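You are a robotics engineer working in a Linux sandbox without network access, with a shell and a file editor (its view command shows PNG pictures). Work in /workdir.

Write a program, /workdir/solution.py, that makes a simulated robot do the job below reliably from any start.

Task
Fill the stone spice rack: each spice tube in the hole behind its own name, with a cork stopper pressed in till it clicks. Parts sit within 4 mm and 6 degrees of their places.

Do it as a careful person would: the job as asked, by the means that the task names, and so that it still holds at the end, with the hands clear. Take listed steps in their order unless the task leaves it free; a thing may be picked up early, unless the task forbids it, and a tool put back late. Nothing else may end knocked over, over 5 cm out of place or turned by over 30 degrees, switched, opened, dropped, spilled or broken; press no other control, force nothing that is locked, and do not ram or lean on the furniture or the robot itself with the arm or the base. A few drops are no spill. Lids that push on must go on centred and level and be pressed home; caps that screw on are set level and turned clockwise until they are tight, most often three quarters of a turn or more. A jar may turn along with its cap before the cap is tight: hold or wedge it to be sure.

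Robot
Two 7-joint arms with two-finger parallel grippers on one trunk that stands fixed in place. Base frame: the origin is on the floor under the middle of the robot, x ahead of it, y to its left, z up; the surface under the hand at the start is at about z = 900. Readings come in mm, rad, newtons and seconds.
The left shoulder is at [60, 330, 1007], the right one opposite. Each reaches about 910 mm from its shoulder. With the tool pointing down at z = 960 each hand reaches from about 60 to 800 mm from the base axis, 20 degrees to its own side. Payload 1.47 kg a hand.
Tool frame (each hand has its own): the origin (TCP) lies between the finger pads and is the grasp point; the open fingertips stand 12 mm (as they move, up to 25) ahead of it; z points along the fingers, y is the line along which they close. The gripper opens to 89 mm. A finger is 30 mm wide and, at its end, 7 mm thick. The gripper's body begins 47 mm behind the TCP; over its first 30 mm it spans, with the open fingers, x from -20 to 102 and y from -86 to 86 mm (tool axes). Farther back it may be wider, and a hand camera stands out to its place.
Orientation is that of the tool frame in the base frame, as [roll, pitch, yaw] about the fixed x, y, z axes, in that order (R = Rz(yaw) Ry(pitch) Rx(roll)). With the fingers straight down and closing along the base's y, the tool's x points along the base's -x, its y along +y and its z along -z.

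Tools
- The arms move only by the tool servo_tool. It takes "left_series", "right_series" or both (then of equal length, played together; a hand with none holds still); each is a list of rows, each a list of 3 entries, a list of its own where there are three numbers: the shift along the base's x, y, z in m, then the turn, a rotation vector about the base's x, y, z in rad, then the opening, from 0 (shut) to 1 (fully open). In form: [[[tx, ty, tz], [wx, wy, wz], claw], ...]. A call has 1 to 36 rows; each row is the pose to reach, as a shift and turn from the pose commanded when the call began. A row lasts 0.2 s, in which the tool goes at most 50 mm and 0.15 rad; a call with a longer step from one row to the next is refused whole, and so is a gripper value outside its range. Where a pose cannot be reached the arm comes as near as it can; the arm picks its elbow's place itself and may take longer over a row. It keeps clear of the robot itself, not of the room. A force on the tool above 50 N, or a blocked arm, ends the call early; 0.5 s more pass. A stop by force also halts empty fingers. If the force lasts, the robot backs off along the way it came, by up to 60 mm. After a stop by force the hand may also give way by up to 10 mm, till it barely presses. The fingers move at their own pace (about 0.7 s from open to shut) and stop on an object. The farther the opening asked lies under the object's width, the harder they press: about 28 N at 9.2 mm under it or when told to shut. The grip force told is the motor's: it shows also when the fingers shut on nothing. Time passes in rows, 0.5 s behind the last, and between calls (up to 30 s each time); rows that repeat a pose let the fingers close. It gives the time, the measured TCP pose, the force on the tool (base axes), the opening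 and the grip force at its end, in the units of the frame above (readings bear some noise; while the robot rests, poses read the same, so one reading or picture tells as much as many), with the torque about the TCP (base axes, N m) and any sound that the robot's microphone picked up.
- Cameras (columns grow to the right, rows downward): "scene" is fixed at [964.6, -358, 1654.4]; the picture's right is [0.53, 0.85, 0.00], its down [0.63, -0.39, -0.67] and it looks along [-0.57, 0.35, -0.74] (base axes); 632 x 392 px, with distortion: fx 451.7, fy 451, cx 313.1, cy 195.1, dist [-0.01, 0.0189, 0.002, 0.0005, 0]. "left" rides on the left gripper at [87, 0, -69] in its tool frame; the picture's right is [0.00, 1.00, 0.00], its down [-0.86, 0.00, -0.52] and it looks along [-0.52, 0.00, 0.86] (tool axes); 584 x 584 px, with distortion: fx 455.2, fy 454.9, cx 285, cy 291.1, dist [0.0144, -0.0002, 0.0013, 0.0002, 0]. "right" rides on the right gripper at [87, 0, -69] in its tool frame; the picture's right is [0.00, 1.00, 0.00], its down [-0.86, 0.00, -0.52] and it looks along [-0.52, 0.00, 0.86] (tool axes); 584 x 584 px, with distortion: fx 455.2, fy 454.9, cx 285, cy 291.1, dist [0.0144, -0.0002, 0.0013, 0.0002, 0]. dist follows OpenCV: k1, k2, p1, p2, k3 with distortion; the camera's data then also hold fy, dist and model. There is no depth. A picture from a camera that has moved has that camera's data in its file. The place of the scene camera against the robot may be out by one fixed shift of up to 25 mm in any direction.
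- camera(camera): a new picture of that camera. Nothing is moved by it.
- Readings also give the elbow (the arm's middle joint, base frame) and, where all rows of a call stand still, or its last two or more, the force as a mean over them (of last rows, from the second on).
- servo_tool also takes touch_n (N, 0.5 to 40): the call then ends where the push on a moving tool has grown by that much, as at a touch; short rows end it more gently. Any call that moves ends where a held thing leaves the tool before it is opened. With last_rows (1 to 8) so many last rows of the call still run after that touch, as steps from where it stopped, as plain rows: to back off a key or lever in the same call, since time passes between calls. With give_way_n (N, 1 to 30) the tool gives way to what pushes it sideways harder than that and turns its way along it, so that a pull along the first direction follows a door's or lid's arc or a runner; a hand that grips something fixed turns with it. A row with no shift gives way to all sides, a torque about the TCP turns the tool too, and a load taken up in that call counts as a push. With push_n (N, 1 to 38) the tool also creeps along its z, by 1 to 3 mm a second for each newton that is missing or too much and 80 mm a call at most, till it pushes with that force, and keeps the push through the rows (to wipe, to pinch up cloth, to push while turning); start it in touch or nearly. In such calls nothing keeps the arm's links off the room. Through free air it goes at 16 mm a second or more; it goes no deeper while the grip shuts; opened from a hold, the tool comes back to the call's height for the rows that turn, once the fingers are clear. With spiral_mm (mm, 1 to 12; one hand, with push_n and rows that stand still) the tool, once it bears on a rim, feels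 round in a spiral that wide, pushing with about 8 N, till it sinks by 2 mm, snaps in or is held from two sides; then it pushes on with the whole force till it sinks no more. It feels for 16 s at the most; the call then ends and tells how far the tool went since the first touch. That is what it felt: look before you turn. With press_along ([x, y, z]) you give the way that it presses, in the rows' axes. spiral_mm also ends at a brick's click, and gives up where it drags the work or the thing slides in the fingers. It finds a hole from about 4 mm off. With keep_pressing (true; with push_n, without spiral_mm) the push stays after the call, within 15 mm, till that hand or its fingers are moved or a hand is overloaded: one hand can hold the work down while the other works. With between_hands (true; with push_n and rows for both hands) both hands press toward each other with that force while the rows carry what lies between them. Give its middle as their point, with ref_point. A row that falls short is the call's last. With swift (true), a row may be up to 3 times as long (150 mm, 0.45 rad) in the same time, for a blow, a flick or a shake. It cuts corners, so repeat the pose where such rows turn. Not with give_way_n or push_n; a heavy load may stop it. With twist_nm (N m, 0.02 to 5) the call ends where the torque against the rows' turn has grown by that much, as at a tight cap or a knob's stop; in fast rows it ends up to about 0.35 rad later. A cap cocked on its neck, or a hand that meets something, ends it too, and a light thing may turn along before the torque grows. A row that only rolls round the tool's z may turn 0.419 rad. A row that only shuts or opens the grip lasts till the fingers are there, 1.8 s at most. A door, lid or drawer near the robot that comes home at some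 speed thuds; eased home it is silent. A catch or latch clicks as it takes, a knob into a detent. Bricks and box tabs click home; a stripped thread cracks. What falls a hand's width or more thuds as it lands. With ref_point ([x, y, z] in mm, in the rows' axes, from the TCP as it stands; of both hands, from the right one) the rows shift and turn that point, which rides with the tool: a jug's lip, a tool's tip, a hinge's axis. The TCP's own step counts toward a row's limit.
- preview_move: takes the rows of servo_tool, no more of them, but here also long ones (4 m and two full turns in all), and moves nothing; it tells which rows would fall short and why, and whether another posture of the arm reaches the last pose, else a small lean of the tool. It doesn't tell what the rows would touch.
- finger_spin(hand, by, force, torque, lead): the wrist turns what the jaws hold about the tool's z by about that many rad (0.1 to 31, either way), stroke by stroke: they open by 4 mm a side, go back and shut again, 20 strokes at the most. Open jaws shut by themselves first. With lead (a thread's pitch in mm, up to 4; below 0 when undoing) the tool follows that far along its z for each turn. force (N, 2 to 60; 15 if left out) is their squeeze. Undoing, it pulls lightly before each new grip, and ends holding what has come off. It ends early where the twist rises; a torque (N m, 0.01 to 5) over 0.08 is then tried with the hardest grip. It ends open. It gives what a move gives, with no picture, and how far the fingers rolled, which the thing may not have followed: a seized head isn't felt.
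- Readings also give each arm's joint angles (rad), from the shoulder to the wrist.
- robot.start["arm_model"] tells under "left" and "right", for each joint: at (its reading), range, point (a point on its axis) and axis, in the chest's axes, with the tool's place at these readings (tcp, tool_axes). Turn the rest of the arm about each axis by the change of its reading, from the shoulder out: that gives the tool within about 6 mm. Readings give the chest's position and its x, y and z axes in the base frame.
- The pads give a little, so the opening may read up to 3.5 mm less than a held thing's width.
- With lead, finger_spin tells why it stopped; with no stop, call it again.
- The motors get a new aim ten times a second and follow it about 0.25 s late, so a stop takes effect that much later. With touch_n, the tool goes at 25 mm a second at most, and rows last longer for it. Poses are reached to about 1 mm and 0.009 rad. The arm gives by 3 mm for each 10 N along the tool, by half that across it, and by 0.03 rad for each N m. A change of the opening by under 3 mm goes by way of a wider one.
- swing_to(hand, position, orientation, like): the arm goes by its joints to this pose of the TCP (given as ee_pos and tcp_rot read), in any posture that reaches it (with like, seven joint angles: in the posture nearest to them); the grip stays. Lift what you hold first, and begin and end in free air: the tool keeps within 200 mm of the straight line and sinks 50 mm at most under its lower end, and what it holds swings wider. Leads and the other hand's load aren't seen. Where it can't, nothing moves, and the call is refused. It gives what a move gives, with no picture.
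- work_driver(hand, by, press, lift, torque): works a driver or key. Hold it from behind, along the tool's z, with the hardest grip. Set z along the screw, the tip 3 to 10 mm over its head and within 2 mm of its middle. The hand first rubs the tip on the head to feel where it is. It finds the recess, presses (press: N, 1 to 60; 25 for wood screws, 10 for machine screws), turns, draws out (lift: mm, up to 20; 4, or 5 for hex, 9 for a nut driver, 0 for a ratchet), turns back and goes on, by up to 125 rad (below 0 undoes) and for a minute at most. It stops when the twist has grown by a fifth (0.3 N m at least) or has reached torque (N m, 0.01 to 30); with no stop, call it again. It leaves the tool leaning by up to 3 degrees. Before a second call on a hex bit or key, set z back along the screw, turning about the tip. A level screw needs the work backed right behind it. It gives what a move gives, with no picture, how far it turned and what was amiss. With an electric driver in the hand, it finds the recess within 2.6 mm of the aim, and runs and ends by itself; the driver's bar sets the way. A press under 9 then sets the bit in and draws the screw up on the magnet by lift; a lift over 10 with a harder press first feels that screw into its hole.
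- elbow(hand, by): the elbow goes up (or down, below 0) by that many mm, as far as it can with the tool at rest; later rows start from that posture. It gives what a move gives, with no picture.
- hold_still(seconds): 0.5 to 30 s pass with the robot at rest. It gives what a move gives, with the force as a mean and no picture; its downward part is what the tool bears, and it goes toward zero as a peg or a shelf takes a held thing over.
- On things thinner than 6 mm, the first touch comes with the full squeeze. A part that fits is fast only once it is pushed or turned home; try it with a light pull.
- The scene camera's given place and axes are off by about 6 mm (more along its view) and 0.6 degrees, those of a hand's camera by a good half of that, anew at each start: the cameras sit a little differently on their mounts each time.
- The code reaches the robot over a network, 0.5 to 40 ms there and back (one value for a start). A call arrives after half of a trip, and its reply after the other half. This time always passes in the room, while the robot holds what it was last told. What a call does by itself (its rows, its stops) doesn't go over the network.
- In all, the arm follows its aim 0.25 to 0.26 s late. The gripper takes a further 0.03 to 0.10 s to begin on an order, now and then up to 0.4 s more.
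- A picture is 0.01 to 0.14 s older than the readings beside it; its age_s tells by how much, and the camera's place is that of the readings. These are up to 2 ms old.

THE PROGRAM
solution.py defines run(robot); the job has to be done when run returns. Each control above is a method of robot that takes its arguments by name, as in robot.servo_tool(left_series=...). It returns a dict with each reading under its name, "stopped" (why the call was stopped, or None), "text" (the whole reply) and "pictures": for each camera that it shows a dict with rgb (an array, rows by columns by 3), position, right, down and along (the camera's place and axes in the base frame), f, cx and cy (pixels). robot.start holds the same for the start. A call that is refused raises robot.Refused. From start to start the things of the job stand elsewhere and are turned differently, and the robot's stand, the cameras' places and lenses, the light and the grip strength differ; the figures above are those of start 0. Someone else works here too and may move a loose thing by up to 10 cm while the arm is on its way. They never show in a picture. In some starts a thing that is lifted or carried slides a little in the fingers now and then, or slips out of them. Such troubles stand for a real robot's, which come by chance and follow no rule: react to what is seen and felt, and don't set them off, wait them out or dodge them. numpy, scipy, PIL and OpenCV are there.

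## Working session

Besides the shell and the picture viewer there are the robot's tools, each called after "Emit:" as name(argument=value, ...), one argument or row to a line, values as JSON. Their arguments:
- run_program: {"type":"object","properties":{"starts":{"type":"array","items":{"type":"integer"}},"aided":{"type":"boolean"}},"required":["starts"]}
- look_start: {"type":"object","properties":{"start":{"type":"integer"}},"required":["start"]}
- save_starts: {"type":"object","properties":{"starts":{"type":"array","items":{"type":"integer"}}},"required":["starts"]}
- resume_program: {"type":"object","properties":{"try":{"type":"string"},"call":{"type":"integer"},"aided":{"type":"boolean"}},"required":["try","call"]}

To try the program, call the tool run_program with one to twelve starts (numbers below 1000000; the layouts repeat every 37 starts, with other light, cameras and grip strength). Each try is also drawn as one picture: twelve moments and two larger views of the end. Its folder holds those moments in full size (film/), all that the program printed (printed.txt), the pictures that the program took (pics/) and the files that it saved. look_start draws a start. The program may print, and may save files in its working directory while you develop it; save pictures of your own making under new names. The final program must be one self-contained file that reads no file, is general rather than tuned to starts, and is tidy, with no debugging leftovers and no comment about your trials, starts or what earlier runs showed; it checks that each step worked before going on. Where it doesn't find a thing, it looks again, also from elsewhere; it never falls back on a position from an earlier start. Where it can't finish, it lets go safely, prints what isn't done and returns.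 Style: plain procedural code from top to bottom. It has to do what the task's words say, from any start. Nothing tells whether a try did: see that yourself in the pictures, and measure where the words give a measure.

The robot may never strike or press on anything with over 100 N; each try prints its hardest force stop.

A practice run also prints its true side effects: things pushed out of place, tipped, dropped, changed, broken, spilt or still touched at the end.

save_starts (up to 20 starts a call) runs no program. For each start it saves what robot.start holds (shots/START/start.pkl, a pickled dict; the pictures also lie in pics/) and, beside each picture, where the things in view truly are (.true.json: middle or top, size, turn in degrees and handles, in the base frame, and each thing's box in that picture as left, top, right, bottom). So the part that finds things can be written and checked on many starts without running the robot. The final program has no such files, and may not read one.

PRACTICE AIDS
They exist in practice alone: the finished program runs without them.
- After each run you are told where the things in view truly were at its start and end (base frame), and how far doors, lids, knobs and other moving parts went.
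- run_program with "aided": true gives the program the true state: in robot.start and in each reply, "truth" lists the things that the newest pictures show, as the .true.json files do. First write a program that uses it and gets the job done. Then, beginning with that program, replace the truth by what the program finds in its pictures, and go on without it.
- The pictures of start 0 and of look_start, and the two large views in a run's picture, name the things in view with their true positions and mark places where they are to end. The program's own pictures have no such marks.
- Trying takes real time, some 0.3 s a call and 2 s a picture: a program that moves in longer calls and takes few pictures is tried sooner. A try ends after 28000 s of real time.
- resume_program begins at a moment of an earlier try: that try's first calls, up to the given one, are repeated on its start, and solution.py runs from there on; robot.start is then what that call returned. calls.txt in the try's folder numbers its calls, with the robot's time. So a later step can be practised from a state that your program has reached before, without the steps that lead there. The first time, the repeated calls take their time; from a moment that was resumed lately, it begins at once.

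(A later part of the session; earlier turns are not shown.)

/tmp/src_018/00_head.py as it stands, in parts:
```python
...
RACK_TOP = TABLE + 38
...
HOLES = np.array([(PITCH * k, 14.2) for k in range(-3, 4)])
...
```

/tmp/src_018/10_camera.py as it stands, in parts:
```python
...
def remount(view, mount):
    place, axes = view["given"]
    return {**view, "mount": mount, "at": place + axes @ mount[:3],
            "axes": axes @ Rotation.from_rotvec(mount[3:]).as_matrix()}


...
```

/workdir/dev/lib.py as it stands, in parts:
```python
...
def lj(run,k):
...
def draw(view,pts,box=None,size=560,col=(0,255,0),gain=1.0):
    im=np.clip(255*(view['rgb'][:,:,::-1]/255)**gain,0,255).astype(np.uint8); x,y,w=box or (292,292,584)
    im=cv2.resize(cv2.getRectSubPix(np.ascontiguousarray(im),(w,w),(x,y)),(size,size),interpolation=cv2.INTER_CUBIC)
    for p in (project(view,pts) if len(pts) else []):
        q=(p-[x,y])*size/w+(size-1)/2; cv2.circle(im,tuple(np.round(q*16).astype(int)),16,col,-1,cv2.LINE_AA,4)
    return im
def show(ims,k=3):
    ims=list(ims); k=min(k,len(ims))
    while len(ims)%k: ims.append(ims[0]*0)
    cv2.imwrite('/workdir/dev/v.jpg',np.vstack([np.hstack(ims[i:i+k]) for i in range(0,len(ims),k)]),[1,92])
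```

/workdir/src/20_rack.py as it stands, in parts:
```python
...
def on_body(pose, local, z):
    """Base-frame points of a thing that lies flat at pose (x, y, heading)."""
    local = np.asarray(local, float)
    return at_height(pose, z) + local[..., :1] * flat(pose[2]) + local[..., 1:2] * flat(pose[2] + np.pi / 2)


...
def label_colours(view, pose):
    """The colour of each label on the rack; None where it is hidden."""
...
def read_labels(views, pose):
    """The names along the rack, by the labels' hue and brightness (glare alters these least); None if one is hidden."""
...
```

Emit:
run_program(
  starts=[300,302,304,306,308,310,312,314,316,318,320,239],
  aided=true,
)

```text
start 300: the program ran to its end; ended at 1357 s after 1022 calls; force stops 0; side effects: none; picture: runs/018_start300/film.png
truly, at the start (base frame, mm): stone spice rack middle [546.0, -72.0, 919.0], turned 18.0 degrees; cinnamon tube middle [414.0, 125.0, 963.0], turned -113.0 degrees; cloves tube middle [471.0, 102.0, 963.0], turned -88.0 degrees; star anise tube middle [413.0, 173.0, 963.0], turned -63.0 degrees; cardamom tube middle [468.0, 198.0, 963.0], turned -113.0 degrees; orange peel tube middle [416.0, 77.0, 963.0], turned -88.0 degrees; allspice tube middle [470.0, 150.0, 963.0], turned -63.0 degrees; ginger tube middle [473.0, 55.0, 963.0], turned -113.0 degrees; cork stopper middle [415.0, -336.0, 913.0], turned -36.0 degrees; cork stopper middle [490.0, -293.0, 913.0], turned -63.0 degrees; cork stopper middle [463.0, -499.0, 913.0], turned -65.0 degrees; cork stopper middle [408.0, -283.0, 913.0], turned -92.0 degrees; cork stopper middle [373.0, -430.0, 913.0], turned -64.0 degrees; cork stopper middle [574.0, -333.0, 913.0], turned -115.0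 degrees; cork stopper middle [453.0, -401.0, 913.0], turned -111.0 degrees; tube carrier middle [442.0, 126.0, 915.0], turned -88.0 degrees
truly, at the end (base frame, mm): stone spice rack middle [546.0, -73.0, 919.0], turned 18.0 degrees; cinnamon tube middle [420.0, -99.0, 963.0], turned -134.0 degrees; cloves tube middle [460.0, -86.0, 963.0], turned -42.0 degrees; star anise tube middle [501.0, -72.0, 963.0], turned -1.0 degrees; cardamom tube middle [541.0, -59.0, 963.0], turned -105.0 degrees; orange peel tube middle [582.0, -46.0, 963.0], turned -90.0 degrees; allspice tube middle [623.0, -32.0, 963.0], turned -106.0 degrees; ginger tube middle [665.0, -19.0, 963.0], turned -179.0 degrees; cork stopper middle [501.0, -72.0, 1019.0], turned 44.0 degrees; cork stopper middle [665.0, -19.0, 1019.0], turned -43.0 degrees; cork stopper middle [582.0, -46.0, 1019.0], turned -8.0 degrees; cork stopper middle [460.0, -86.0, 1019.0], turned -114.0 degrees; cork stopper middle [420.0, -99.0, 1019.0], turned 48.0 degrees; cork stopper middle [623.0, -32.0, 1019.0], turned -32.0 degrees; cork stopper middle [541.0, -59.0, 1019.0], turned -123.0 degrees; steel stock pot middle [670.0, -603.0, 976.0], turned 0.0 degrees
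Setback: a part slipped out of the fingers
Setback: a part slipped out of the fingers
Setback: the fingers did not close on the part
Setback: the fingers did not close on the part
Setback: the fingers did not close on the part
Setback: the fingers did not close on the part
Setback: a part slipped out of the fingers
The rack is filled and corked.

start 302: the program ran to its end; ended at 1740 s after 1332 calls; force stops 0; side effects: none; picture: runs/018_start302/film.png
truly, at the start (base frame, mm): stone spice rack middle [595.0, -76.0, 919.0], turned -138.0 degrees; cinnamon tube middle [590.0, 224.0, 963.0], turned -111.0 degrees; cloves tube middle [648.0, 204.0, 963.0], turned -86.0 degrees; star anise tube middle [587.0, 272.0, 963.0], turned -61.0 degrees; cardamom tube middle [641.0, 299.0, 963.0], turned -111.0 degrees; orange peel tube middle [594.0, 176.0, 963.0], turned -86.0 degrees; allspice tube middle [645.0, 251.0, 963.0], turned -61.0 degrees; ginger tube middle [651.0, 156.0, 963.0], turned -111.0 degrees; cork stopper middle [416.0, -173.0, 913.0], turned -97.0 degrees; cork stopper middle [422.0, -263.0, 913.0], turned -105.0 degrees; cork stopper middle [477.0, -401.0, 913.0], turned -81.0 degrees; cork stopper middle [545.0, -249.0, 913.0], turned -80.0 degrees; cork stopper middle [449.0, -314.0, 913.0], turned -9.0 degrees; cork stopper middle [637.0, -274.0, 913.0], turned -78.0 degrees; cork stopper middle [508.0, -329.0, 913.0], turned -89.0 degrees; tube carrier middle [618.0, 226.0, 915.0], turned -86.0 degrees
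truly, at the end (base frame, mm): stone spice rack middle [595.0, -76.0, 919.0], turned -138.0 degrees; cinnamon tube middle [699.0, 1.0, 963.0], turned -143.0 degrees; cloves tube middle [668.0, -27.0, 963.0], turned 19.0 degrees; star anise tube middle [636.0, -57.0, 963.0], turned -104.0 degrees; cardamom tube middle [604.0, -86.0, 963.0], turned -24.0 degrees; orange peel tube middle [573.0, -114.0, 963.0], turned -46.0 degrees; allspice tube middle [541.0, -144.0, 963.0], turned -34.0 degrees; ginger tube middle [508.0, -173.0, 963.0], turned -114.0 degrees; cork stopper middle [604.0, -86.0, 1019.0], turned -104.0 degrees; cork stopper middle [541.0, -144.0, 1019.0], turned -64.0 degrees; cork stopper middle [668.0, -27.0, 1019.0], turned 103.0 degrees; cork stopper middle [520.0, -220.0, 913.0], turned 179.0 degrees; cork stopper middle [573.0, -114.0, 1019.0], turned 47.0 degrees; cork stopper middle [636.0, -57.0, 1019.0], turned -41.0 degrees; cork stopper middle [699.0, 1.0, 1019.0], turned -65.0 degrees; tube carrier middle [618.0, 226.0, 915.0], turned -86.0 degrees
Setback: a part slipped out of the fingers
Setback: the fingers did not close on the part
Setback: a part slipped out of the fingers
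Setback: a part slipped out of the fingers
Setback: a part is missing
Setback: a part is missing
Setback: a part is missing
Setback: a part is missing
Setback: a part is no longer where it was
Setback: a part is missing
Not done: the ginger tube is not corked

start 304: the program ran to its end; ended at 1126 s after 840 calls; force stops 0; side effects: none; picture: runs/018_start304/film.png
truly, at the start (base frame, mm): stone spice rack middle [713.0, -72.0, 919.0], turned -2.0 degrees; cinnamon tube middle [513.0, 82.0, 963.0], turned -116.0 degrees; cloves tube middle [569.0, 58.0, 963.0], turned -91.0 degrees; star anise tube middle [514.0, 130.0, 963.0], turned -66.0 degrees; cardamom tube middle [570.0, 154.0, 963.0], turned -116.0 degrees; orange peel tube middle [513.0, 34.0, 963.0], turned -91.0 degrees; allspice tube middle [569.0, 106.0, 963.0], turned -66.0 degrees; ginger tube middle [568.0, 10.0, 963.0], turned -116.0 degrees; cork stopper middle [494.0, -258.0, 913.0], turned -56.0 degrees; cork stopper middle [525.0, -357.0, 913.0], turned 1.0 degrees; cork stopper middle [474.0, -462.0, 913.0], turned -69.0 degrees; cork stopper middle [570.0, -229.0, 913.0], turned -68.0 degrees; cork stopper middle [558.0, -420.0, 913.0], turned -62.0 degrees; cork stopper middle [580.0, -354.0, 913.0], turned -45.0 degrees; cork stopper middle [736.0, -275.0, 913.0], turned -111.0 degrees; tube carrier middle [541.0, 82.0, 915.0], turned -91.0 degrees
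truly, at the end (base frame, mm): stone spice rack middle [713.0, -72.0, 919.0], turned -2.0 degrees; cinnamon tube middle [843.0, -64.0, 963.0], turned -96.0 degrees; cloves tube middle [629.0, -54.0, 963.0], turned -103.0 degrees; star anise tube middle [670.0, -57.0, 963.0], turned -49.0 degrees; cardamom tube middle [713.0, -57.0, 963.0], turned -147.0 degrees; orange peel tube middle [585.0, -53.0, 963.0], turned -66.0 degrees; allspice tube middle [800.0, -61.0, 963.0], turned -146.0 degrees; ginger tube middle [756.0, -61.0, 963.0], turned -81.0 degrees; cork stopper middle [629.0, -54.0, 1019.0], turned -51.0 degrees; cork stopper middle [713.0, -57.0, 1019.0], turned 113.0 degrees; cork stopper middle [670.0, -57.0, 1019.0], turned -42.0 degrees; cork stopper middle [585.0, -53.0, 1019.0], turned 32.0 degrees; cork stopper middle [800.0, -61.0, 1019.0], turned -39.0 degrees; cork stopper middle [756.0, -61.0, 1019.0], turned -29.0 degrees; cork stopper middle [843.0, -64.0, 1019.0], turned -107.0 degrees; tube carrier middle [541.0, 82.0, 915.0], turned -91.0 degrees
Setback: a part slipped out of the fingers
Setback: a part slipped out of the fingers
Setback: the left hand was held up on its way
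Setback: a part slipped out of the fingers
The rack is filled and corked.

start 306: the program ran to its end; ended at 981 s after 751 calls; force stops 0; side effects: none; picture: runs/018_start306/film.png
truly, at the start (base frame, mm): stone spice rack middle [623.0, -51.0, 919.0], turned 177.0 degrees; cinnamon tube middle [648.0, 231.0, 963.0], turned -113.0 degrees; cloves tube middle [705.0, 209.0, 963.0], turned -88.0 degrees; star anise tube middle [647.0, 279.0, 963.0], turned -63.0 degrees; cardamom tube middle [702.0, 305.0, 963.0], turned -113.0 degrees; orange peel tube middle [650.0, 183.0, 963.0], turned -88.0 degrees; allspice tube middle [704.0, 257.0, 963.0], turned -63.0 degrees; ginger tube middle [706.0, 161.0, 963.0], turned -113.0 degrees; cork stopper middle [528.0, -205.0, 913.0], turned -73.0 degrees; cork stopper middle [586.0, -289.0, 913.0], turned 23.0 degrees; cork stopper middle [481.0, -413.0, 913.0], turned -91.0 degrees; cork stopper middle [700.0, -298.0, 913.0], turned -16.0 degrees; cork stopper middle [725.0, -425.0, 913.0], turned -67.0 degrees; cork stopper middle [652.0, -234.0, 913.0], turned -111.0 degrees; cork stopper middle [648.0, -310.0, 913.0], turned 168.0 degrees
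truly, at the end (base frame, mm): stone spice rack middle [623.0, -51.0, 919.0], turned 177.0 degrees; cinnamon tube middle [752.0, -71.0, 963.0], turned -85.0 degrees; cloves tube middle [708.0, -70.0, 963.0], turned -19.0 degrees; star anise tube middle [665.0, -68.0, 963.0], turned -67.0 degrees; cardamom tube middle [623.0, -66.0, 963.0], turned -69.0 degrees; orange peel tube middle [579.0, -62.0, 963.0], turned -84.0 degrees; allspice tube middle [536.0, -60.0, 963.0], turned -72.0 degrees; ginger tube middle [493.0, -57.0, 963.0], turned -113.0 degrees; cork stopper middle [708.0, -70.0, 1019.0], turned -3.0 degrees; cork stopper middle [536.0, -60.0, 1019.0], turned 30.0 degrees; cork stopper middle [579.0, -62.0, 1019.0], turned -61.0 degrees; cork stopper middle [623.0, -66.0, 1019.0], turned -3.0 degrees; cork stopper middle [493.0, -57.0, 1019.0], turned -27.0 degrees; cork stopper middle [665.0, -68.0, 1019.0], turned -46.0 degrees; cork stopper middle [752.0, -71.0, 1019.0], turned -171.0 degrees; tube carrier middle [676.0, 232.0, 915.0], turned -88.0 degrees
Setback: a part slipped out of the fingers
Setback: a part slipped out of the fingers
Setback: the right hand was held up on its way
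Setback: a part slipped out of the fingers
Setback: the right hand was held up on its way
The rack is filled and corked.

start 308: the program ran to its end; ended at 1441 s after 1061 calls; force stops 0; side effects: none; picture: runs/018_start308/film.png
truly, at the start (base frame, mm): stone spice rack middle [572.0, -7.0, 919.0], turned -174.0 degrees; cinnamon tube middle [519.0, 157.0, 963.0], turned -87.0 degrees; cloves tube middle [579.0, 162.0, 963.0], turned -62.0 degrees; star anise tube middle [496.0, 200.0, 963.0], turned -37.0 degrees; cardamom tube middle [534.0, 247.0, 963.0], turned -87.0 degrees; orange peel tube middle [541.0, 115.0, 963.0], turned -62.0 degrees; allspice tube middle [557.0, 205.0, 963.0], turned -37.0 degrees; ginger tube middle [602.0, 120.0, 963.0], turned -87.0 degrees; cork stopper middle [491.0, -127.0, 913.0], turned -124.0 degrees; cork stopper middle [504.0, -192.0, 913.0], turned -86.0 degrees; cork stopper middle [433.0, -270.0, 913.0], turned -111.0 degrees; cork stopper middle [584.0, -169.0, 913.0], turned -81.0 degrees; cork stopper middle [470.0, -356.0, 913.0], turned -97.0 degrees; cork stopper middle [691.0, -159.0, 913.0], turned -117.0 degrees; cork stopper middle [721.0, -266.0, 913.0], turned -88.0 degrees; tube carrier middle [543.0, 170.0, 915.0], turned -62.0 degrees
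truly, at the end (base frame, mm): stone spice rack middle [572.0, -7.0, 919.0], turned -174.0 degrees; cinnamon tube middle [702.0, -9.0, 963.0], turned -83.0 degrees; cloves tube middle [659.0, -11.0, 963.0], turned 68.0 degrees; star anise tube middle [617.0, -17.0, 963.0], turned -33.0 degrees; cardamom tube middle [574.0, -20.0, 963.0], turned -51.0 degrees; orange peel tube middle [530.0, -24.0, 963.0], turned -54.0 degrees; allspice tube middle [488.0, -31.0, 963.0], turned -29.0 degrees; ginger tube middle [444.0, -35.0, 963.0], turned -71.0 degrees; cork stopper middle [702.0, -9.0, 1019.0], turned -131.0 degrees; cork stopper middle [574.0, -20.0, 1019.0], turned 31.0 degrees; cork stopper middle [444.0, -35.0, 1019.0], turned -84.0 degrees; cork stopper middle [659.0, -11.0, 1019.0], turned -77.0 degrees; cork stopper middle [488.0, -31.0, 1019.0], turned -78.0 degrees; cork stopper middle [617.0, -17.0, 1019.0], turned -45.0 degrees; cork stopper middle [530.0, -24.0, 1019.0], turned -88.0 degrees; tube carrier middle [543.0, 170.0, 915.0], turned -62.0 degrees
Setback: a part slipped out of the fingers
Setback: the left hand was held up on its way
Setback: a part slipped out of the fingers
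Setback: a part is no longer where it was
Setback: a part slipped out of the fingers
Setback: a part slipped out of the fingers
The rack is filled and corked.

start 310: the program ran to its end; ended at 1785 s after 1293 calls; force stops 0; side effects: none; picture: runs/018_start310/film.png
truly, at the start (base frame, mm): stone spice rack middle [625.0, 39.0, 919.0], turned -24.0 degrees; cinnamon tube middle [530.0, 385.0, 963.0], turned -122.0 degrees; cloves tube middle [583.0, 354.0, 963.0], turned -97.0 degrees; star anise tube middle [536.0, 432.0, 963.0], turned -72.0 degrees; cardamom tube middle [595.0, 449.0, 963.0], turned -122.0 degrees; orange peel tube middle [524.0, 337.0, 963.0], turned -97.0 degrees; allspice tube middle [589.0, 402.0, 963.0], turned -72.0 degrees; ginger tube middle [577.0, 306.0, 963.0], turned -122.0 degrees; cork stopper middle [468.0, -113.0, 913.0], turned -67.0 degrees; cork stopper middle [426.0, -262.0, 913.0], turned 38.0 degrees; cork stopper middle [479.0, -272.0, 913.0], turned -91.0 degrees; cork stopper middle [646.0, -131.0, 913.0], turned -84.0 degrees; cork stopper middle [530.0, -311.0, 913.0], turned -60.0 degrees; cork stopper middle [542.0, -201.0, 913.0], turned -37.0 degrees; cork stopper middle [633.0, -286.0, 913.0], turned -95.0 degrees; tube carrier middle [558.0, 381.0, 915.0], turned -97.0 degrees
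truly, at the end (base frame, mm): stone spice rack middle [625.0, 39.0, 919.0], turned -24.0 degrees; cinnamon tube middle [513.0, 104.0, 963.0], turned -154.0 degrees; cloves tube middle [552.0, 86.0, 963.0], turned -117.0 degrees; star anise tube middle [591.0, 70.0, 963.0], turned -112.0 degrees; cardamom tube middle [631.0, 53.0, 963.0], turned -162.0 degrees; orange peel tube middle [670.0, 34.0, 963.0], turned -177.0 degrees; allspice tube middle [709.0, 16.0, 963.0], turned -98.0 degrees; ginger tube middle [748.0, -1.0, 963.0], turned 136.0 degrees; cork stopper middle [748.0, -1.0, 1019.0], turned -47.0 degrees; cork stopper middle [552.0, 86.0, 1019.0], turned 3.0 degrees; cork stopper middle [591.0, 70.0, 1019.0], turned -108.0 degrees; cork stopper middle [709.0, 16.0, 1019.0], turned -77.0 degrees; cork stopper middle [670.0, 34.0, 1019.0], turned -65.0 degrees; cork stopper middle [631.0, 53.0, 1019.0], turned -79.0 degrees; cork stopper middle [513.0, 104.0, 1019.0], turned -99.0 degrees; tube carrier middle [558.0, 380.0, 915.0], turned -97.0 degrees
Setback: a part slipped out of the fingers
Setback: a part is no longer where it was
Setback: a part is no longer where it was
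Setback: a part is no longer where it was
Setback: the tubes can't be told apart
Setback: a part slipped out of the fingers
Setback: the fingers did not close on the part
Setback: the fingers did not close on the part
Setback: a part slipped out of the fingers
The rack is filled and corked.

start 312: the program ran to its end; ended at 1086 s after 784 calls; force stops 0; side effects: none; picture: runs/018_start312/film.png
truly, at the start (base frame, mm): stone spice rack middle [669.0, 78.0, 919.0], turned 177.0 degrees; cinnamon tube middle [587.0, 269.0, 963.0], turned -100.0 degrees; cloves tube middle [647.0, 260.0, 963.0], turned -75.0 degrees; star anise tube middle [574.0, 316.0, 963.0], turned -50.0 degrees; cardamom tube middle [622.0, 353.0, 963.0], turned -100.0 degrees; orange peel tube middle [599.0, 223.0, 963.0], turned -75.0 degrees; allspice tube middle [635.0, 307.0, 963.0], turned -50.0 degrees; ginger tube middle [659.0, 214.0, 963.0], turned -100.0 degrees; cork stopper middle [648.0, -64.0, 913.0], turned -96.0 degrees; cork stopper middle [588.0, -122.0, 913.0], turned -125.0 degrees; cork stopper middle [580.0, -339.0, 913.0], turned -87.0 degrees; cork stopper middle [662.0, -117.0, 913.0], turned -80.0 degrees; cork stopper middle [605.0, -218.0, 913.0], turned -63.0 degrees; cork stopper middle [740.0, -117.0, 913.0], turned -90.0 degrees; cork stopper middle [726.0, -305.0, 913.0], turned 6.0 degrees
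truly, at the end (base frame, mm): stone spice rack middle [669.0, 78.0, 919.0], turned 177.0 degrees; cinnamon tube middle [799.0, 58.0, 963.0], turned -125.0 degrees; cloves tube middle [754.0, 58.0, 963.0], turned -15.0 degrees; star anise tube middle [712.0, 61.0, 963.0], turned -72.0 degrees; cardamom tube middle [668.0, 63.0, 963.0], turned -68.0 degrees; orange peel tube middle [624.0, 66.0, 963.0], turned -80.0 degrees; allspice tube middle [583.0, 70.0, 963.0], turned -62.0 degrees; ginger tube middle [539.0, 72.0, 963.0], turned -109.0 degrees; cork stopper middle [624.0, 66.0, 1019.0], turned -113.0 degrees; cork stopper middle [754.0, 58.0, 1019.0], turned -133.0 degrees; cork stopper middle [668.0, 63.0, 1019.0], turned -113.0 degrees; cork stopper middle [583.0, 70.0, 1019.0], turned -85.0 degrees; cork stopper middle [799.0, 58.0, 1019.0], turned -38.0 degrees; cork stopper middle [712.0, 61.0, 1019.0], turned -93.0 degrees; cork stopper middle [539.0, 72.0, 1019.0], turned 66.0 degrees; tube carrier middle [613.0, 277.0, 915.0], turned -74.0 degrees
Setback: a part slipped out of the fingers
Setback: a part slipped out of the fingers
Setback: a part is no longer where it was
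Setback: a part slipped out of the fingers
The rack is filled and corked.

start 314: the program ran to its end; ended at 1293 s after 946 calls; force stops 0; side effects: none; picture: runs/018_start314/film.png
truly, at the start (base frame, mm): stone spice rack middle [591.0, 61.0, 919.0], turned -136.0 degrees; cinnamon tube middle [446.0, 323.0, 963.0], turned -127.0 degrees; cloves tube middle [496.0, 288.0, 963.0], turned -102.0 degrees; star anise tube middle [456.0, 370.0, 963.0], turned -77.0 degrees; cardamom tube middle [515.0, 383.0, 963.0], turned -127.0 degrees; orange peel tube middle [436.0, 276.0, 963.0], turned -102.0 degrees; allspice tube middle [506.0, 336.0, 963.0], turned -77.0 degrees; ginger tube middle [486.0, 241.0, 963.0], turned -127.0 degrees; cork stopper middle [484.0, -120.0, 913.0], turned -82.0 degrees; cork stopper middle [414.0, -210.0, 913.0], turned -93.0 degrees; cork stopper middle [423.0, -284.0, 913.0], turned -104.0 degrees; cork stopper middle [613.0, -201.0, 913.0], turned 45.0 degrees; cork stopper middle [475.0, -209.0, 913.0], turned -61.0 degrees; cork stopper middle [538.0, -140.0, 913.0], turned -102.0 degrees; cork stopper middle [602.0, -111.0, 913.0], turned -65.0 degrees; tube carrier middle [473.0, 318.0, 915.0], turned -102.0 degrees
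truly, at the end (base frame, mm): stone spice rack middle [591.0, 61.0, 919.0], turned -136.0 degrees; cinnamon tube middle [692.0, 141.0, 963.0], turned 175.0 degrees; cloves tube middle [662.0, 110.0, 963.0], turned 34.0 degrees; star anise tube middle [633.0, 80.0, 963.0], turned -37.0 degrees; cardamom tube middle [602.0, 50.0, 963.0], turned -172.0 degrees; orange peel tube middle [570.0, 19.0, 963.0], turned -57.0 degrees; allspice tube middle [539.0, -10.0, 963.0], turned -37.0 degrees; ginger tube middle [509.0, -38.0, 963.0], turned -144.0 degrees; cork stopper middle [662.0, 110.0, 1019.0], turned -70.0 degrees; cork stopper middle [692.0, 141.0, 1019.0], turned -8.0 degrees; cork stopper middle [539.0, -10.0, 1019.0], turned -109.0 degrees; cork stopper middle [509.0, -38.0, 1019.0], turned 92.0 degrees; cork stopper middle [602.0, 50.0, 1019.0], turned -101.0 degrees; cork stopper middle [570.0, 19.0, 1019.0], turned 90.0 degrees; cork stopper middle [633.0, 80.0, 1019.0], turned -52.0 degrees; tube carrier middle [473.0, 318.0, 915.0], turned -102.0 degrees
Setback: a part slipped out of the fingers
Setback: a part slipped out of the fingers
Setback: a part slipped out of the fingers
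Setback: the right hand was held up on its way
Setback: a part is no longer where it was
The rack is filled and corked.

start 316: the program ran to its end; ended at 2372 s after 1833 calls; force stops 0; side effects: sr tube4 broken; picture: runs/018_start316/film.png
truly, at the start (base frame, mm): stone spice rack middle [609.0, 59.0, 919.0], turned -50.0 degrees; cinnamon tube middle [642.0, 342.0, 963.0], turned -119.0 degrees; cloves tube middle [696.0, 314.0, 963.0], turned -94.0 degrees; star anise tube middle [645.0, 390.0, 963.0], turned -69.0 degrees; cardamom tube middle [703.0, 410.0, 963.0], turned -119.0 degrees; orange peel tube middle [638.0, 294.0, 963.0], turned -94.0 degrees; allspice tube middle [699.0, 362.0, 963.0], turned -69.0 degrees; ginger tube middle [692.0, 266.0, 963.0], turned -119.0 degrees; cork stopper middle [492.0, -120.0, 913.0], turned -76.0 degrees; cork stopper middle [477.0, -211.0, 913.0], turned -161.0 degrees; cork stopper middle [532.0, -258.0, 913.0], turned -63.0 degrees; cork stopper middle [592.0, -164.0, 913.0], turned -69.0 degrees; cork stopper middle [718.0, -165.0, 913.0], turned -121.0 degrees; cork stopper middle [645.0, -149.0, 913.0], turned -80.0 degrees; cork stopper middle [676.0, -246.0, 913.0], turned -74.0 degrees; tube carrier middle [670.0, 340.0, 915.0], turned -94.0 degrees
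truly, at the end (base frame, mm): stone spice rack middle [609.0, 59.0, 919.0], turned -50.0 degrees; cinnamon tube middle [536.0, 168.0, 963.0], turned -155.0 degrees; cloves tube middle [564.0, 135.0, 963.0], turned -126.0 degrees; star anise tube middle [593.0, 102.0, 963.0], turned 174.0 degrees; cardamom tube middle [620.0, 69.0, 963.0], turned -152.0 degrees; allspice tube middle [675.0, 3.0, 963.0], turned -161.0 degrees; ginger tube middle [702.0, -32.0, 963.0], turned 143.0 degrees; cork stopper middle [702.0, -32.0, 1019.0], turned -61.0 degrees; cork stopper middle [536.0, 168.0, 1019.0], turned -132.0 degrees; cork stopper middle [564.0, 135.0, 1019.0], turned -47.0 degrees; cork stopper middle [675.0, 3.0, 1019.0], turned -49.0 degrees; cork stopper middle [593.0, 102.0, 1019.0], turned -41.0 degrees; cork stopper middle [620.0, 69.0, 1019.0], turned -64.0 degrees; cork stopper middle [530.0, -31.0, 913.0], turned -82.0 degrees; tube carrier middle [670.0, 340.0, 915.0], turned -94.0 degrees; steel stock pot middle [770.0, -403.0, 976.0], turned 0.0 degrees
Setback: a part slipped out of the fingers
Setback: a part slipped out of the fingers
Setback: a part slipped out of the fingers
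Setback: no hand can get there
Setback: no hand can get there
Setback: a part is missing
Setback: no hand can get there
Setback: a tube is not in its hole
Setback: a part is missing
Setback: a tube is not in its hole
Setback: a tube is not in its hole
Not done: the orange peel tube is not in the rack

start 318: the program ran to its end; ended at 1119 s after 844 calls; force stops 0; side effects: none; picture: runs/018_start318/film.png
truly, at the start (base frame, mm): stone spice rack middle [687.0, -69.0, 919.0], turned -136.0 degrees; cinnamon tube middle [596.0, 232.0, 963.0], turned -93.0 degrees; cloves tube middle [657.0, 230.0, 963.0], turned -68.0 degrees; star anise tube middle [578.0, 276.0, 963.0], turned -43.0 degrees; cardamom tube middle [621.0, 319.0, 963.0], turned -93.0 degrees; orange peel tube middle [614.0, 187.0, 963.0], turned -68.0 degrees; allspice tube middle [639.0, 275.0, 963.0], turned -43.0 degrees; ginger tube middle [675.0, 186.0, 963.0], turned -93.0 degrees; cork stopper middle [567.0, -259.0, 913.0], turned -106.0 degrees; cork stopper middle [490.0, -354.0, 913.0], turned -59.0 degrees; cork stopper middle [515.0, -418.0, 913.0], turned -83.0 degrees; cork stopper middle [491.0, -256.0, 913.0], turned -59.0 degrees; cork stopper middle [725.0, -252.0, 913.0], turned -67.0 degrees; cork stopper middle [625.0, -261.0, 913.0], turned -110.0 degrees; cork stopper middle [629.0, -383.0, 913.0], turned -121.0 degrees; tube carrier middle [622.0, 242.0, 915.0], turned -68.0 degrees
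truly, at the end (base frame, mm): stone spice rack middle [687.0, -69.0, 919.0], turned -136.0 degrees; cinnamon tube middle [789.0, 12.0, 963.0], turned -132.0 degrees; cloves tube middle [759.0, -21.0, 963.0], turned -123.0 degrees; star anise tube middle [728.0, -50.0, 963.0], turned -19.0 degrees; cardamom tube middle [697.0, -80.0, 963.0], turned -81.0 degrees; orange peel tube middle [665.0, -108.0, 963.0], turned -80.0 degrees; allspice tube middle [634.0, -139.0, 963.0], turned -46.0 degrees; ginger tube middle [604.0, -168.0, 963.0], turned -125.0 degrees; cork stopper middle [604.0, -168.0, 1019.0], turned -82.0 degrees; cork stopper middle [634.0, -139.0, 1019.0], turned -31.0 degrees; cork stopper middle [728.0, -50.0, 1019.0], turned -47.0 degrees; cork stopper middle [697.0, -80.0, 1019.0], turned -39.0 degrees; cork stopper middle [789.0, 12.0, 1019.0], turned -47.0 degrees; cork stopper middle [759.0, -21.0, 1019.0], turned -87.0 degrees; cork stopper middle [665.0, -108.0, 1019.0], turned 1.0 degrees; tube carrier middle [622.0, 242.0, 915.0], turned -68.0 degrees
Setback: a part slipped out of the fingers
Setback: a part slipped out of the fingers
Setback: a part slipped out of the fingers
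The rack is filled and corked.

start 320: the program ran to its end; ended at 1489 s after 1151 calls; force stops 0; side effects: none; picture: runs/018_start320/film.png
truly, at the start (base frame, mm): stone spice rack middle [635.0, -89.0, 919.0], turned 144.0 degrees; cinnamon tube middle [559.0, 167.0, 963.0], turned -114.0 degrees; cloves tube middle [616.0, 144.0, 963.0], turned -89.0 degrees; star anise tube middle [558.0, 215.0, 963.0], turned -64.0 degrees; cardamom tube middle [614.0, 240.0, 963.0], turned -114.0 degrees; orange peel tube middle [561.0, 119.0, 963.0], turned -89.0 degrees; allspice tube middle [615.0, 192.0, 963.0], turned -64.0 degrees; ginger tube middle [617.0, 96.0, 963.0], turned -114.0 degrees; cork stopper middle [506.0, -290.0, 913.0], turned 17.0 degrees; cork stopper middle [473.0, -361.0, 913.0], turned -89.0 degrees; cork stopper middle [580.0, -455.0, 913.0], turned -109.0 degrees; cork stopper middle [567.0, -283.0, 913.0], turned 86.0 degrees; cork stopper middle [710.0, -336.0, 913.0], turned -52.0 degrees; cork stopper middle [646.0, -293.0, 913.0], turned -75.0 degrees; cork stopper middle [735.0, -392.0, 913.0], turned -77.0 degrees
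truly, at the end (base frame, mm): stone spice rack middle [635.0, -89.0, 919.0], turned 144.0 degrees; cinnamon tube middle [730.0, -178.0, 963.0], turned -153.0 degrees; cloves tube middle [695.0, -152.0, 963.0], turned -37.0 degrees; star anise tube middle [661.0, -125.0, 963.0], turned 6.0 degrees; cardamom tube middle [626.0, -99.0, 963.0], turned -90.0 degrees; orange peel tube middle [592.0, -74.0, 963.0], turned -104.0 degrees; allspice tube middle [557.0, -48.0, 963.0], turned -87.0 degrees; ginger tube middle [521.0, -24.0, 963.0], turned -129.0 degrees; cork stopper middle [730.0, -178.0, 1019.0], turned -2.0 degrees; cork stopper middle [626.0, -99.0, 1019.0], turned -56.0 degrees; cork stopper middle [592.0, -74.0, 1019.0], turned -100.0 degrees; cork stopper middle [661.0, -125.0, 1019.0], turned 46.0 degrees; cork stopper middle [695.0, -152.0, 1019.0], turned -60.0 degrees; cork stopper middle [557.0, -48.0, 1019.0], turned -96.0 degrees; cork stopper middle [521.0, -24.0, 1019.0], turned -41.0 degrees; tube carrier middle [587.0, 167.0, 915.0], turned -89.0 degrees
Setback: a part slipped out of the fingers
Setback: a part slipped out of the fingers
Setback: a part slipped out of the fingers
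Setback: the right hand was held up on its way
Setback: a part is no longer where it was
Setback: a part is no longer where it was
The rack is filled and corked.

start 239: the program ran to its end; ended at 1314 s after 971 calls; force stops 0; side effects: sr stopper1 on the floor; picture: runs/018_start239/film.png
truly, at the start (base frame, mm): stone spice rack middle [560.0, 32.0, 919.0], turned -70.0 degrees; cinnamon tube middle [440.0, 361.0, 963.0], turned -122.0 degrees; cloves tube middle [492.0, 331.0, 963.0], turned -97.0 degrees; star anise tube middle [446.0, 409.0, 963.0], turned -72.0 degrees; cardamom tube middle [504.0, 426.0, 963.0], turned -122.0 degrees; orange peel tube middle [434.0, 314.0, 963.0], turned -97.0 degrees; allspice tube middle [498.0, 378.0, 963.0], turned -72.0 degrees; ginger tube middle [486.0, 283.0, 963.0], turned -122.0 degrees; cork stopper middle [423.0, -81.0, 913.0], turned -65.0 degrees; cork stopper middle [440.0, -203.0, 913.0], turned -92.0 degrees; cork stopper middle [426.0, -268.0, 913.0], turned -107.0 degrees; cork stopper middle [546.0, -222.0, 913.0], turned -93.0 degrees; cork stopper middle [677.0, -166.0, 913.0], turned 127.0 degrees; cork stopper middle [492.0, -185.0, 913.0], turned -174.0 degrees; cork stopper middle [692.0, -288.0, 913.0], turned -118.0 degrees; tube carrier middle [468.0, 358.0, 915.0], turned -97.0 degrees
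truly, at the end (base frame, mm): stone spice rack middle [559.0, 32.0, 919.0], turned -70.0 degrees; cinnamon tube middle [528.0, 158.0, 963.0], turned -176.0 degrees; cloves tube middle [542.0, 118.0, 963.0], turned -141.0 degrees; star anise tube middle [557.0, 78.0, 963.0], turned 152.0 degrees; cardamom tube middle [573.0, 36.0, 963.0], turned 179.0 degrees; orange peel tube middle [586.0, -3.0, 963.0], turned -107.0 degrees; allspice tube middle [603.0, -44.0, 963.0], turned 124.0 degrees; ginger tube middle [617.0, -84.0, 963.0], turned 118.0 degrees; cork stopper middle [528.0, 158.0, 1019.0], turned -52.0 degrees; cork stopper middle [586.0, -3.0, 1019.0], turned 5.0 degrees; cork stopper middle [573.0, 36.0, 1019.0], turned -33.0 degrees; cork stopper middle [557.0, 78.0, 1019.0], turned -158.0 degrees; cork stopper middle [542.0, 118.0, 1019.0], turned 174.0 degrees; cork stopper middle [603.0, -44.0, 1019.0], turned 14.0 degrees; tube carrier middle [467.0, 358.0, 915.0], turned -97.0 degrees; steel stock pot middle [720.0, -453.0, 976.0], turned 0.0 degrees
Setback: a part slipped out of the fingers
Setback: the fingers did not close on the part
Setback: a part slipped out of the fingers
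Setback: a part slipped out of the fingers
Setback: a part is missing
Setback: no hand can get there
Setback: no hand can get there
Setback: no hand can get there
Setback: no hand can get there
Setback: no hand can get there
Not done: the ginger tube is not corked
```

```bash
cd /workdir; grep -n "^names\|^find_rack\|^find_tubes\|^mount\|^TRUTH .* tube" runs/018_start304/log.txt | head -40 | cut -c1-200; cat dev/lib.py
```

```text
10:find_rack 0 [712.85 -66.79   6.25] 1.0 True 398 0.011649132
11:find_rack 1 [755.77 -68.26   6.25] 0.99 False 339 1.0112152
12:find_rack -1 [669.95 -65.32   6.25] 0.86 False 356 0.30226612
13:find_rack 2 [798.62 -69.69   6.25] 0.99 False 279 2.0117483
14:find_rack -2 [627.   -63.86   6.25] 0.71 False 296 0.30195427
52:mount right [0.1  0.16 2.13] [-0.14  0.23  0.8 ] 0.13
53:names ['cinnamon', 'cloves', 'star anise', 'cardamom', 'orange peel', 'allspice', 'ginger']
94:mount left [ 4.97 -1.27  1.24] [ 0.16 -0.04  0.14] 0.13
95:names ['orange peel', 'cloves', 'star anise', 'cardamom', 'ginger', 'allspice', 'cinnamon']
105:find_tubes 0 7 0
115:find_tubes 5 7 9.466340732668868
127:find_tubes 7 7 24.327274174130622
128:TRUTH cinnamon tube [512.3  83.  908. ] [-0.7  1. ] 
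129:TRUTH orange peel tube [511.8  35.  908. ] [-1.2  1. ] 
130:TRUTH cardamom tube [569.1 154.3 908. ] [-0.9  0.3] 
131:TRUTH star anise tube [513.  131.1 908. ] [-1.   1.1] 
132:TRUTH allspice tube [568.6 106.4 908. ] [-0.4  0.4] 
133:TRUTH cloves tube [568.   58.3 908. ] [-1.   0.3] 
134:TRUTH ginger tube [567.6  10.4 908. ] [-0.4  0.4] 
293:find_rack 0 [713.25 -72.61   6.25] 1.0 True 231 2.004757
294:find_rack 1 [756.22 -74.22   6.25] 0.83 True 227 2.1507998
295:find_rack -1 [670.31 -70.99   6.25] 0.93 True 173 3.0056171
296:find_rack 2 [799.2  -75.88   6.24] 0.72 True 235 3.6351128
297:find_rack -2 [627.32 -69.41   6.25] 0.9 True 118 3.0055456
309:find_tubes 0 5 0
318:find_tubes 4 5 19.02711619690422
335:find_tubes 4 5 19.02711619690422
342:find_tubes 4 5 24.679997212754856
349:find_tubes 4 5 24.679997212754856
356:find_tubes 4 5 24.679997212754852
363:find_tubes 4 5 24.679997212754852
370:find_tubes 4 5 24.679997212754852
371:TRUTH orange peel tube [512.  34. 908.] [0. 0.] 
372:TRUTH cloves tube [567.8  58.  908. ] [-0.2  1. ] 
373:TRUTH star anise tube [513.2 131.1 908. ] [0.2 1.1] 
374:TRUTH cardamom tube [569.5 154.1 908. ] [-0.5  1.1] 
460:find_tubes 0 5 0
469:find_tubes 5 5 42.737540089176456
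470:TRUTH orange peel tube [511.5  35.3 908. ] [-0.5  1.3] 
471:TRUTH star anise tube [513.2 131.2 908. ] [0.2 1.2] 
import glob,pickle,json,time
for f in sorted(glob.glob('/workdir/src/*.py')): exec(compile(open(f).read(),f,'exec'))
np.set_printoptions(suppress=True,precision=2,linewidth=200)
def ld(run,n,mount=np.zeros(6)):
    r,st=pickle.load(open(f'/workdir/runs/{run}/{n}.pkl','rb')); cam=list(r['pictures'])[0]
    v=make_view(r['pictures'][cam],mount,st.get(cam+'_finger_gap')); v['truth']=r.get('truth',[]); v['st']=st; return v
def tru(v,name): return [t for t in v['truth'] if name in t['name']]
def log(*a): pass
def log_truth(*a): pass
def lj(run,k):
    import os
    d=sorted(glob.glob(f'/workdir/runs/{run}*'))[0]
    job=pickle.load(open(f'{d}/j{k:03d}.pkl','rb'))
    for t in job['things']: t['part']=TUBE if t['part']['height']>50 else CORK
    for h in job['held'].values():
        if h: h['part']=h['thing']['part']
    fs=sorted((f for f in glob.glob(f'{d}/pics/*.png') if not os.path.basename(f).startswith('000')),key=lambda f:int(os.path.basename(f).split('_')[0]))
    pic={**job['pic'],'rgb':cv2.imread(fs[k-1])[:,:,::-1]}; hand=job['hand']
    return job,hand,make_view(pic,job['mount'][hand],finger_gap(job,hand))
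def draw(view,pts,box=None,size=560,col=(0,255,0),gain=1.0):
    im=np.clip(255*(view['rgb'][:,:,::-1]/255)**gain,0,255).astype(np.uint8); x,y,w=box or (292,292,584)
    im=cv2.resize(cv2.getRectSubPix(np.ascontiguousarray(im),(w,w),(x,y)),(size,size),interpolation=cv2.INTER_CUBIC)
    for p in (project(view,pts) if len(pts) else []):
        q=(p-[x,y])*size/w+(size-1)/2; cv2.circle(im,tuple(np.round(q*16).astype(int)),16,col,-1,cv2.LINE_AA,4)
    return im
def show(ims,k=3):
    ims=list(ims); k=min(k,len(ims))
    while len(ims)%k: ims.append(ims[0]*0)
    cv2.imwrite('/workdir/dev/v.jpg',np.vstack([np.hstack(ims[i:i+k]) for i in range(0,len(ims),k)]),[1,92])
```

View /workdir/runs/018_start304/film.png

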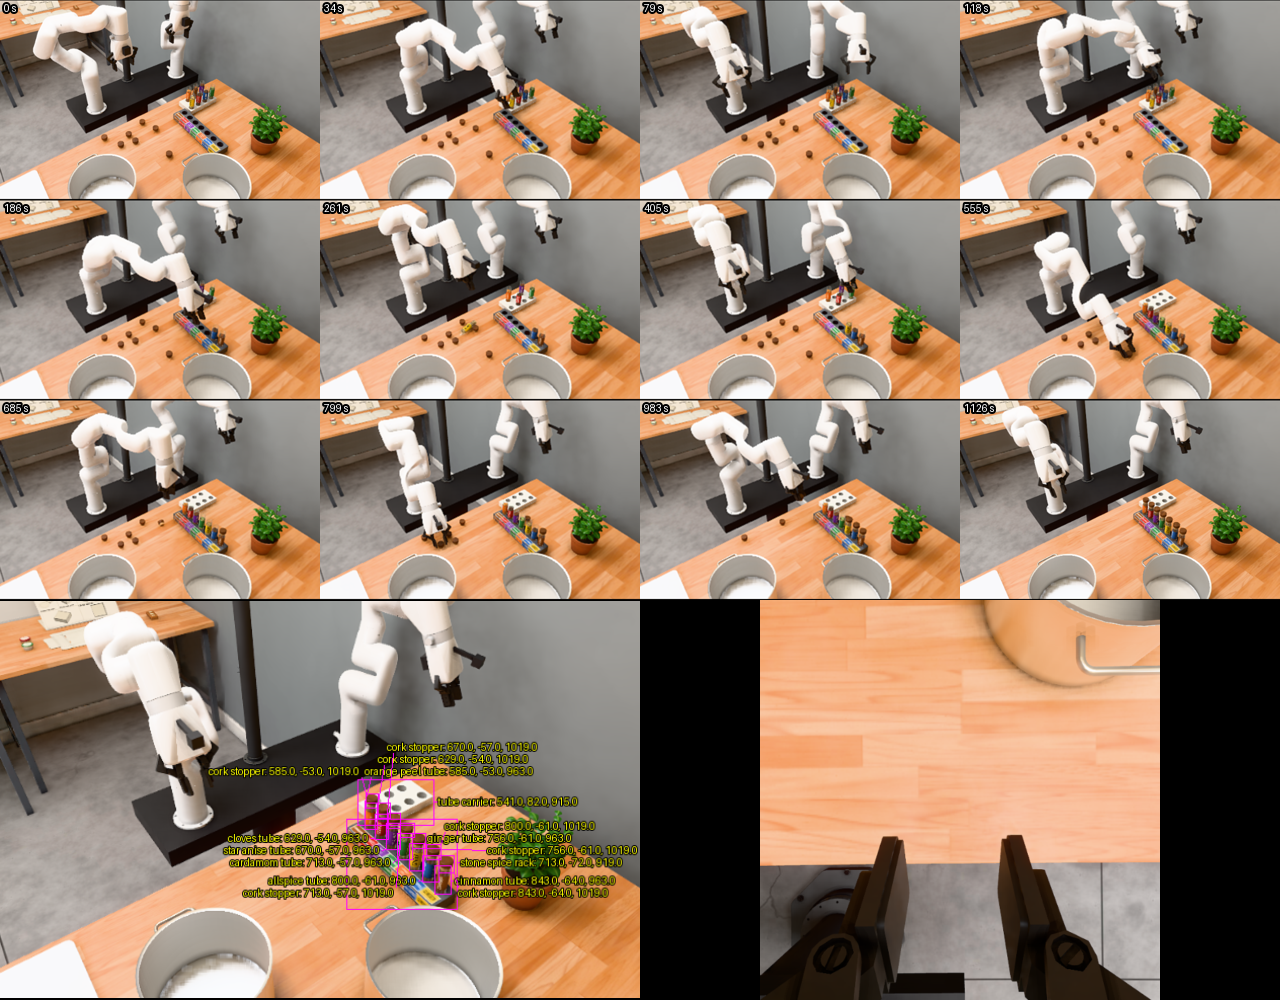

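```bash
cd /workdir && cat > /tmp/t1.py <<'E'
exec(open('dev/lib.py').read())
job,_,_=lj('018_start304',16)
pose,mount=job['rack'],job['mount']['left']
views=[]
for k in range(8,14):
    j,hand,v=lj('018_start304',k); views.append(v)
    print(k,hand,[None if c is None else c.round().astype(int).tolist() for c in label_colours(v,pose)])
    print('   ',[None if c is None else c.round().astype(int).tolist() for c in label_colours(remount(v,mount),pose)])
print(read_labels(views,pose)); print(read_labels([remount(v,mount) for v in views],pose))
patch = np.array([(x+h, y) for h,_ in HOLES for x in np.linspace(-16, 16, 9) for y in (-31.5, -30, -11, -9.5)])
show([draw(views[i],on_body(pose,patch,RACK_TOP)) for i in (0,1)]+[draw(remount(views[i],mount),on_body(pose,patch,RACK_TOP)) for i in (0,1)],2)
E
python /tmp/t1.py
```

```text
8 left [[175, 122, 103], [199, 123, 121], [155, 125, 172], [110, 156, 112], [193, 138, 117], [120, 126, 163], [162, 129, 101]]
    [[182, 121, 86], [239, 89, 85], [159, 99, 195], [95, 169, 110], [250, 140, 89], [72, 128, 210], [254, 215, 99]]
9 left [[172, 117, 118], [232, 98, 96], [141, 114, 176], [97, 152, 102], [252, 153, 121], [93, 124, 206], [230, 216, 107]]
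    [[176, 114, 76], [235, 77, 71], [143, 85, 178], [80, 155, 95], [253, 131, 69], [65, 126, 209], [255, 218, 94]]
10 left [None, None, [160, 137, 192], [114, 165, 120], [200, 142, 137], [116, 121, 160], [132, 122, 106]]
    [None, None, [161, 103, 198], [96, 167, 112], [246, 133, 83], [69, 121, 198], [249, 205, 90]]
11 left [[193, 133, 114], [216, 139, 144], [169, 142, 179], [114, 172, 124], [199, 154, 144], [122, 148, 247], None]
    [[197, 128, 87], [255, 91, 85], [174, 103, 217], [98, 188, 116], [255, 159, 93], [71, 148, 249], None]
12 left [[195, 128, 93], [247, 103, 98], [174, 127, 206], [126, 181, 131], [249, 181, 158], [147, 147, 221], [255, 227, 128]]
    [[196, 129, 91], [253, 97, 94], [168, 108, 207], [102, 178, 118], [255, 146, 94], [74, 135, 222], [255, 228, 103]]
13 left [None, [236, 134, 133], [163, 129, 198], [114, 168, 116], [215, 156, 141], [117, 126, 177], [145, 129, 104]]
    [None, [240, 94, 91], [160, 102, 196], [96, 168, 111], [244, 137, 89], [70, 125, 204], [252, 208, 96]]
['orange peel', 'cloves', 'star anise', 'cardamom', 'ginger', 'allspice', 'cinnamon']
['cinnamon', 'cloves', 'star anise', 'cardamom', 'orange peel', 'allspice', 'ginger']
```

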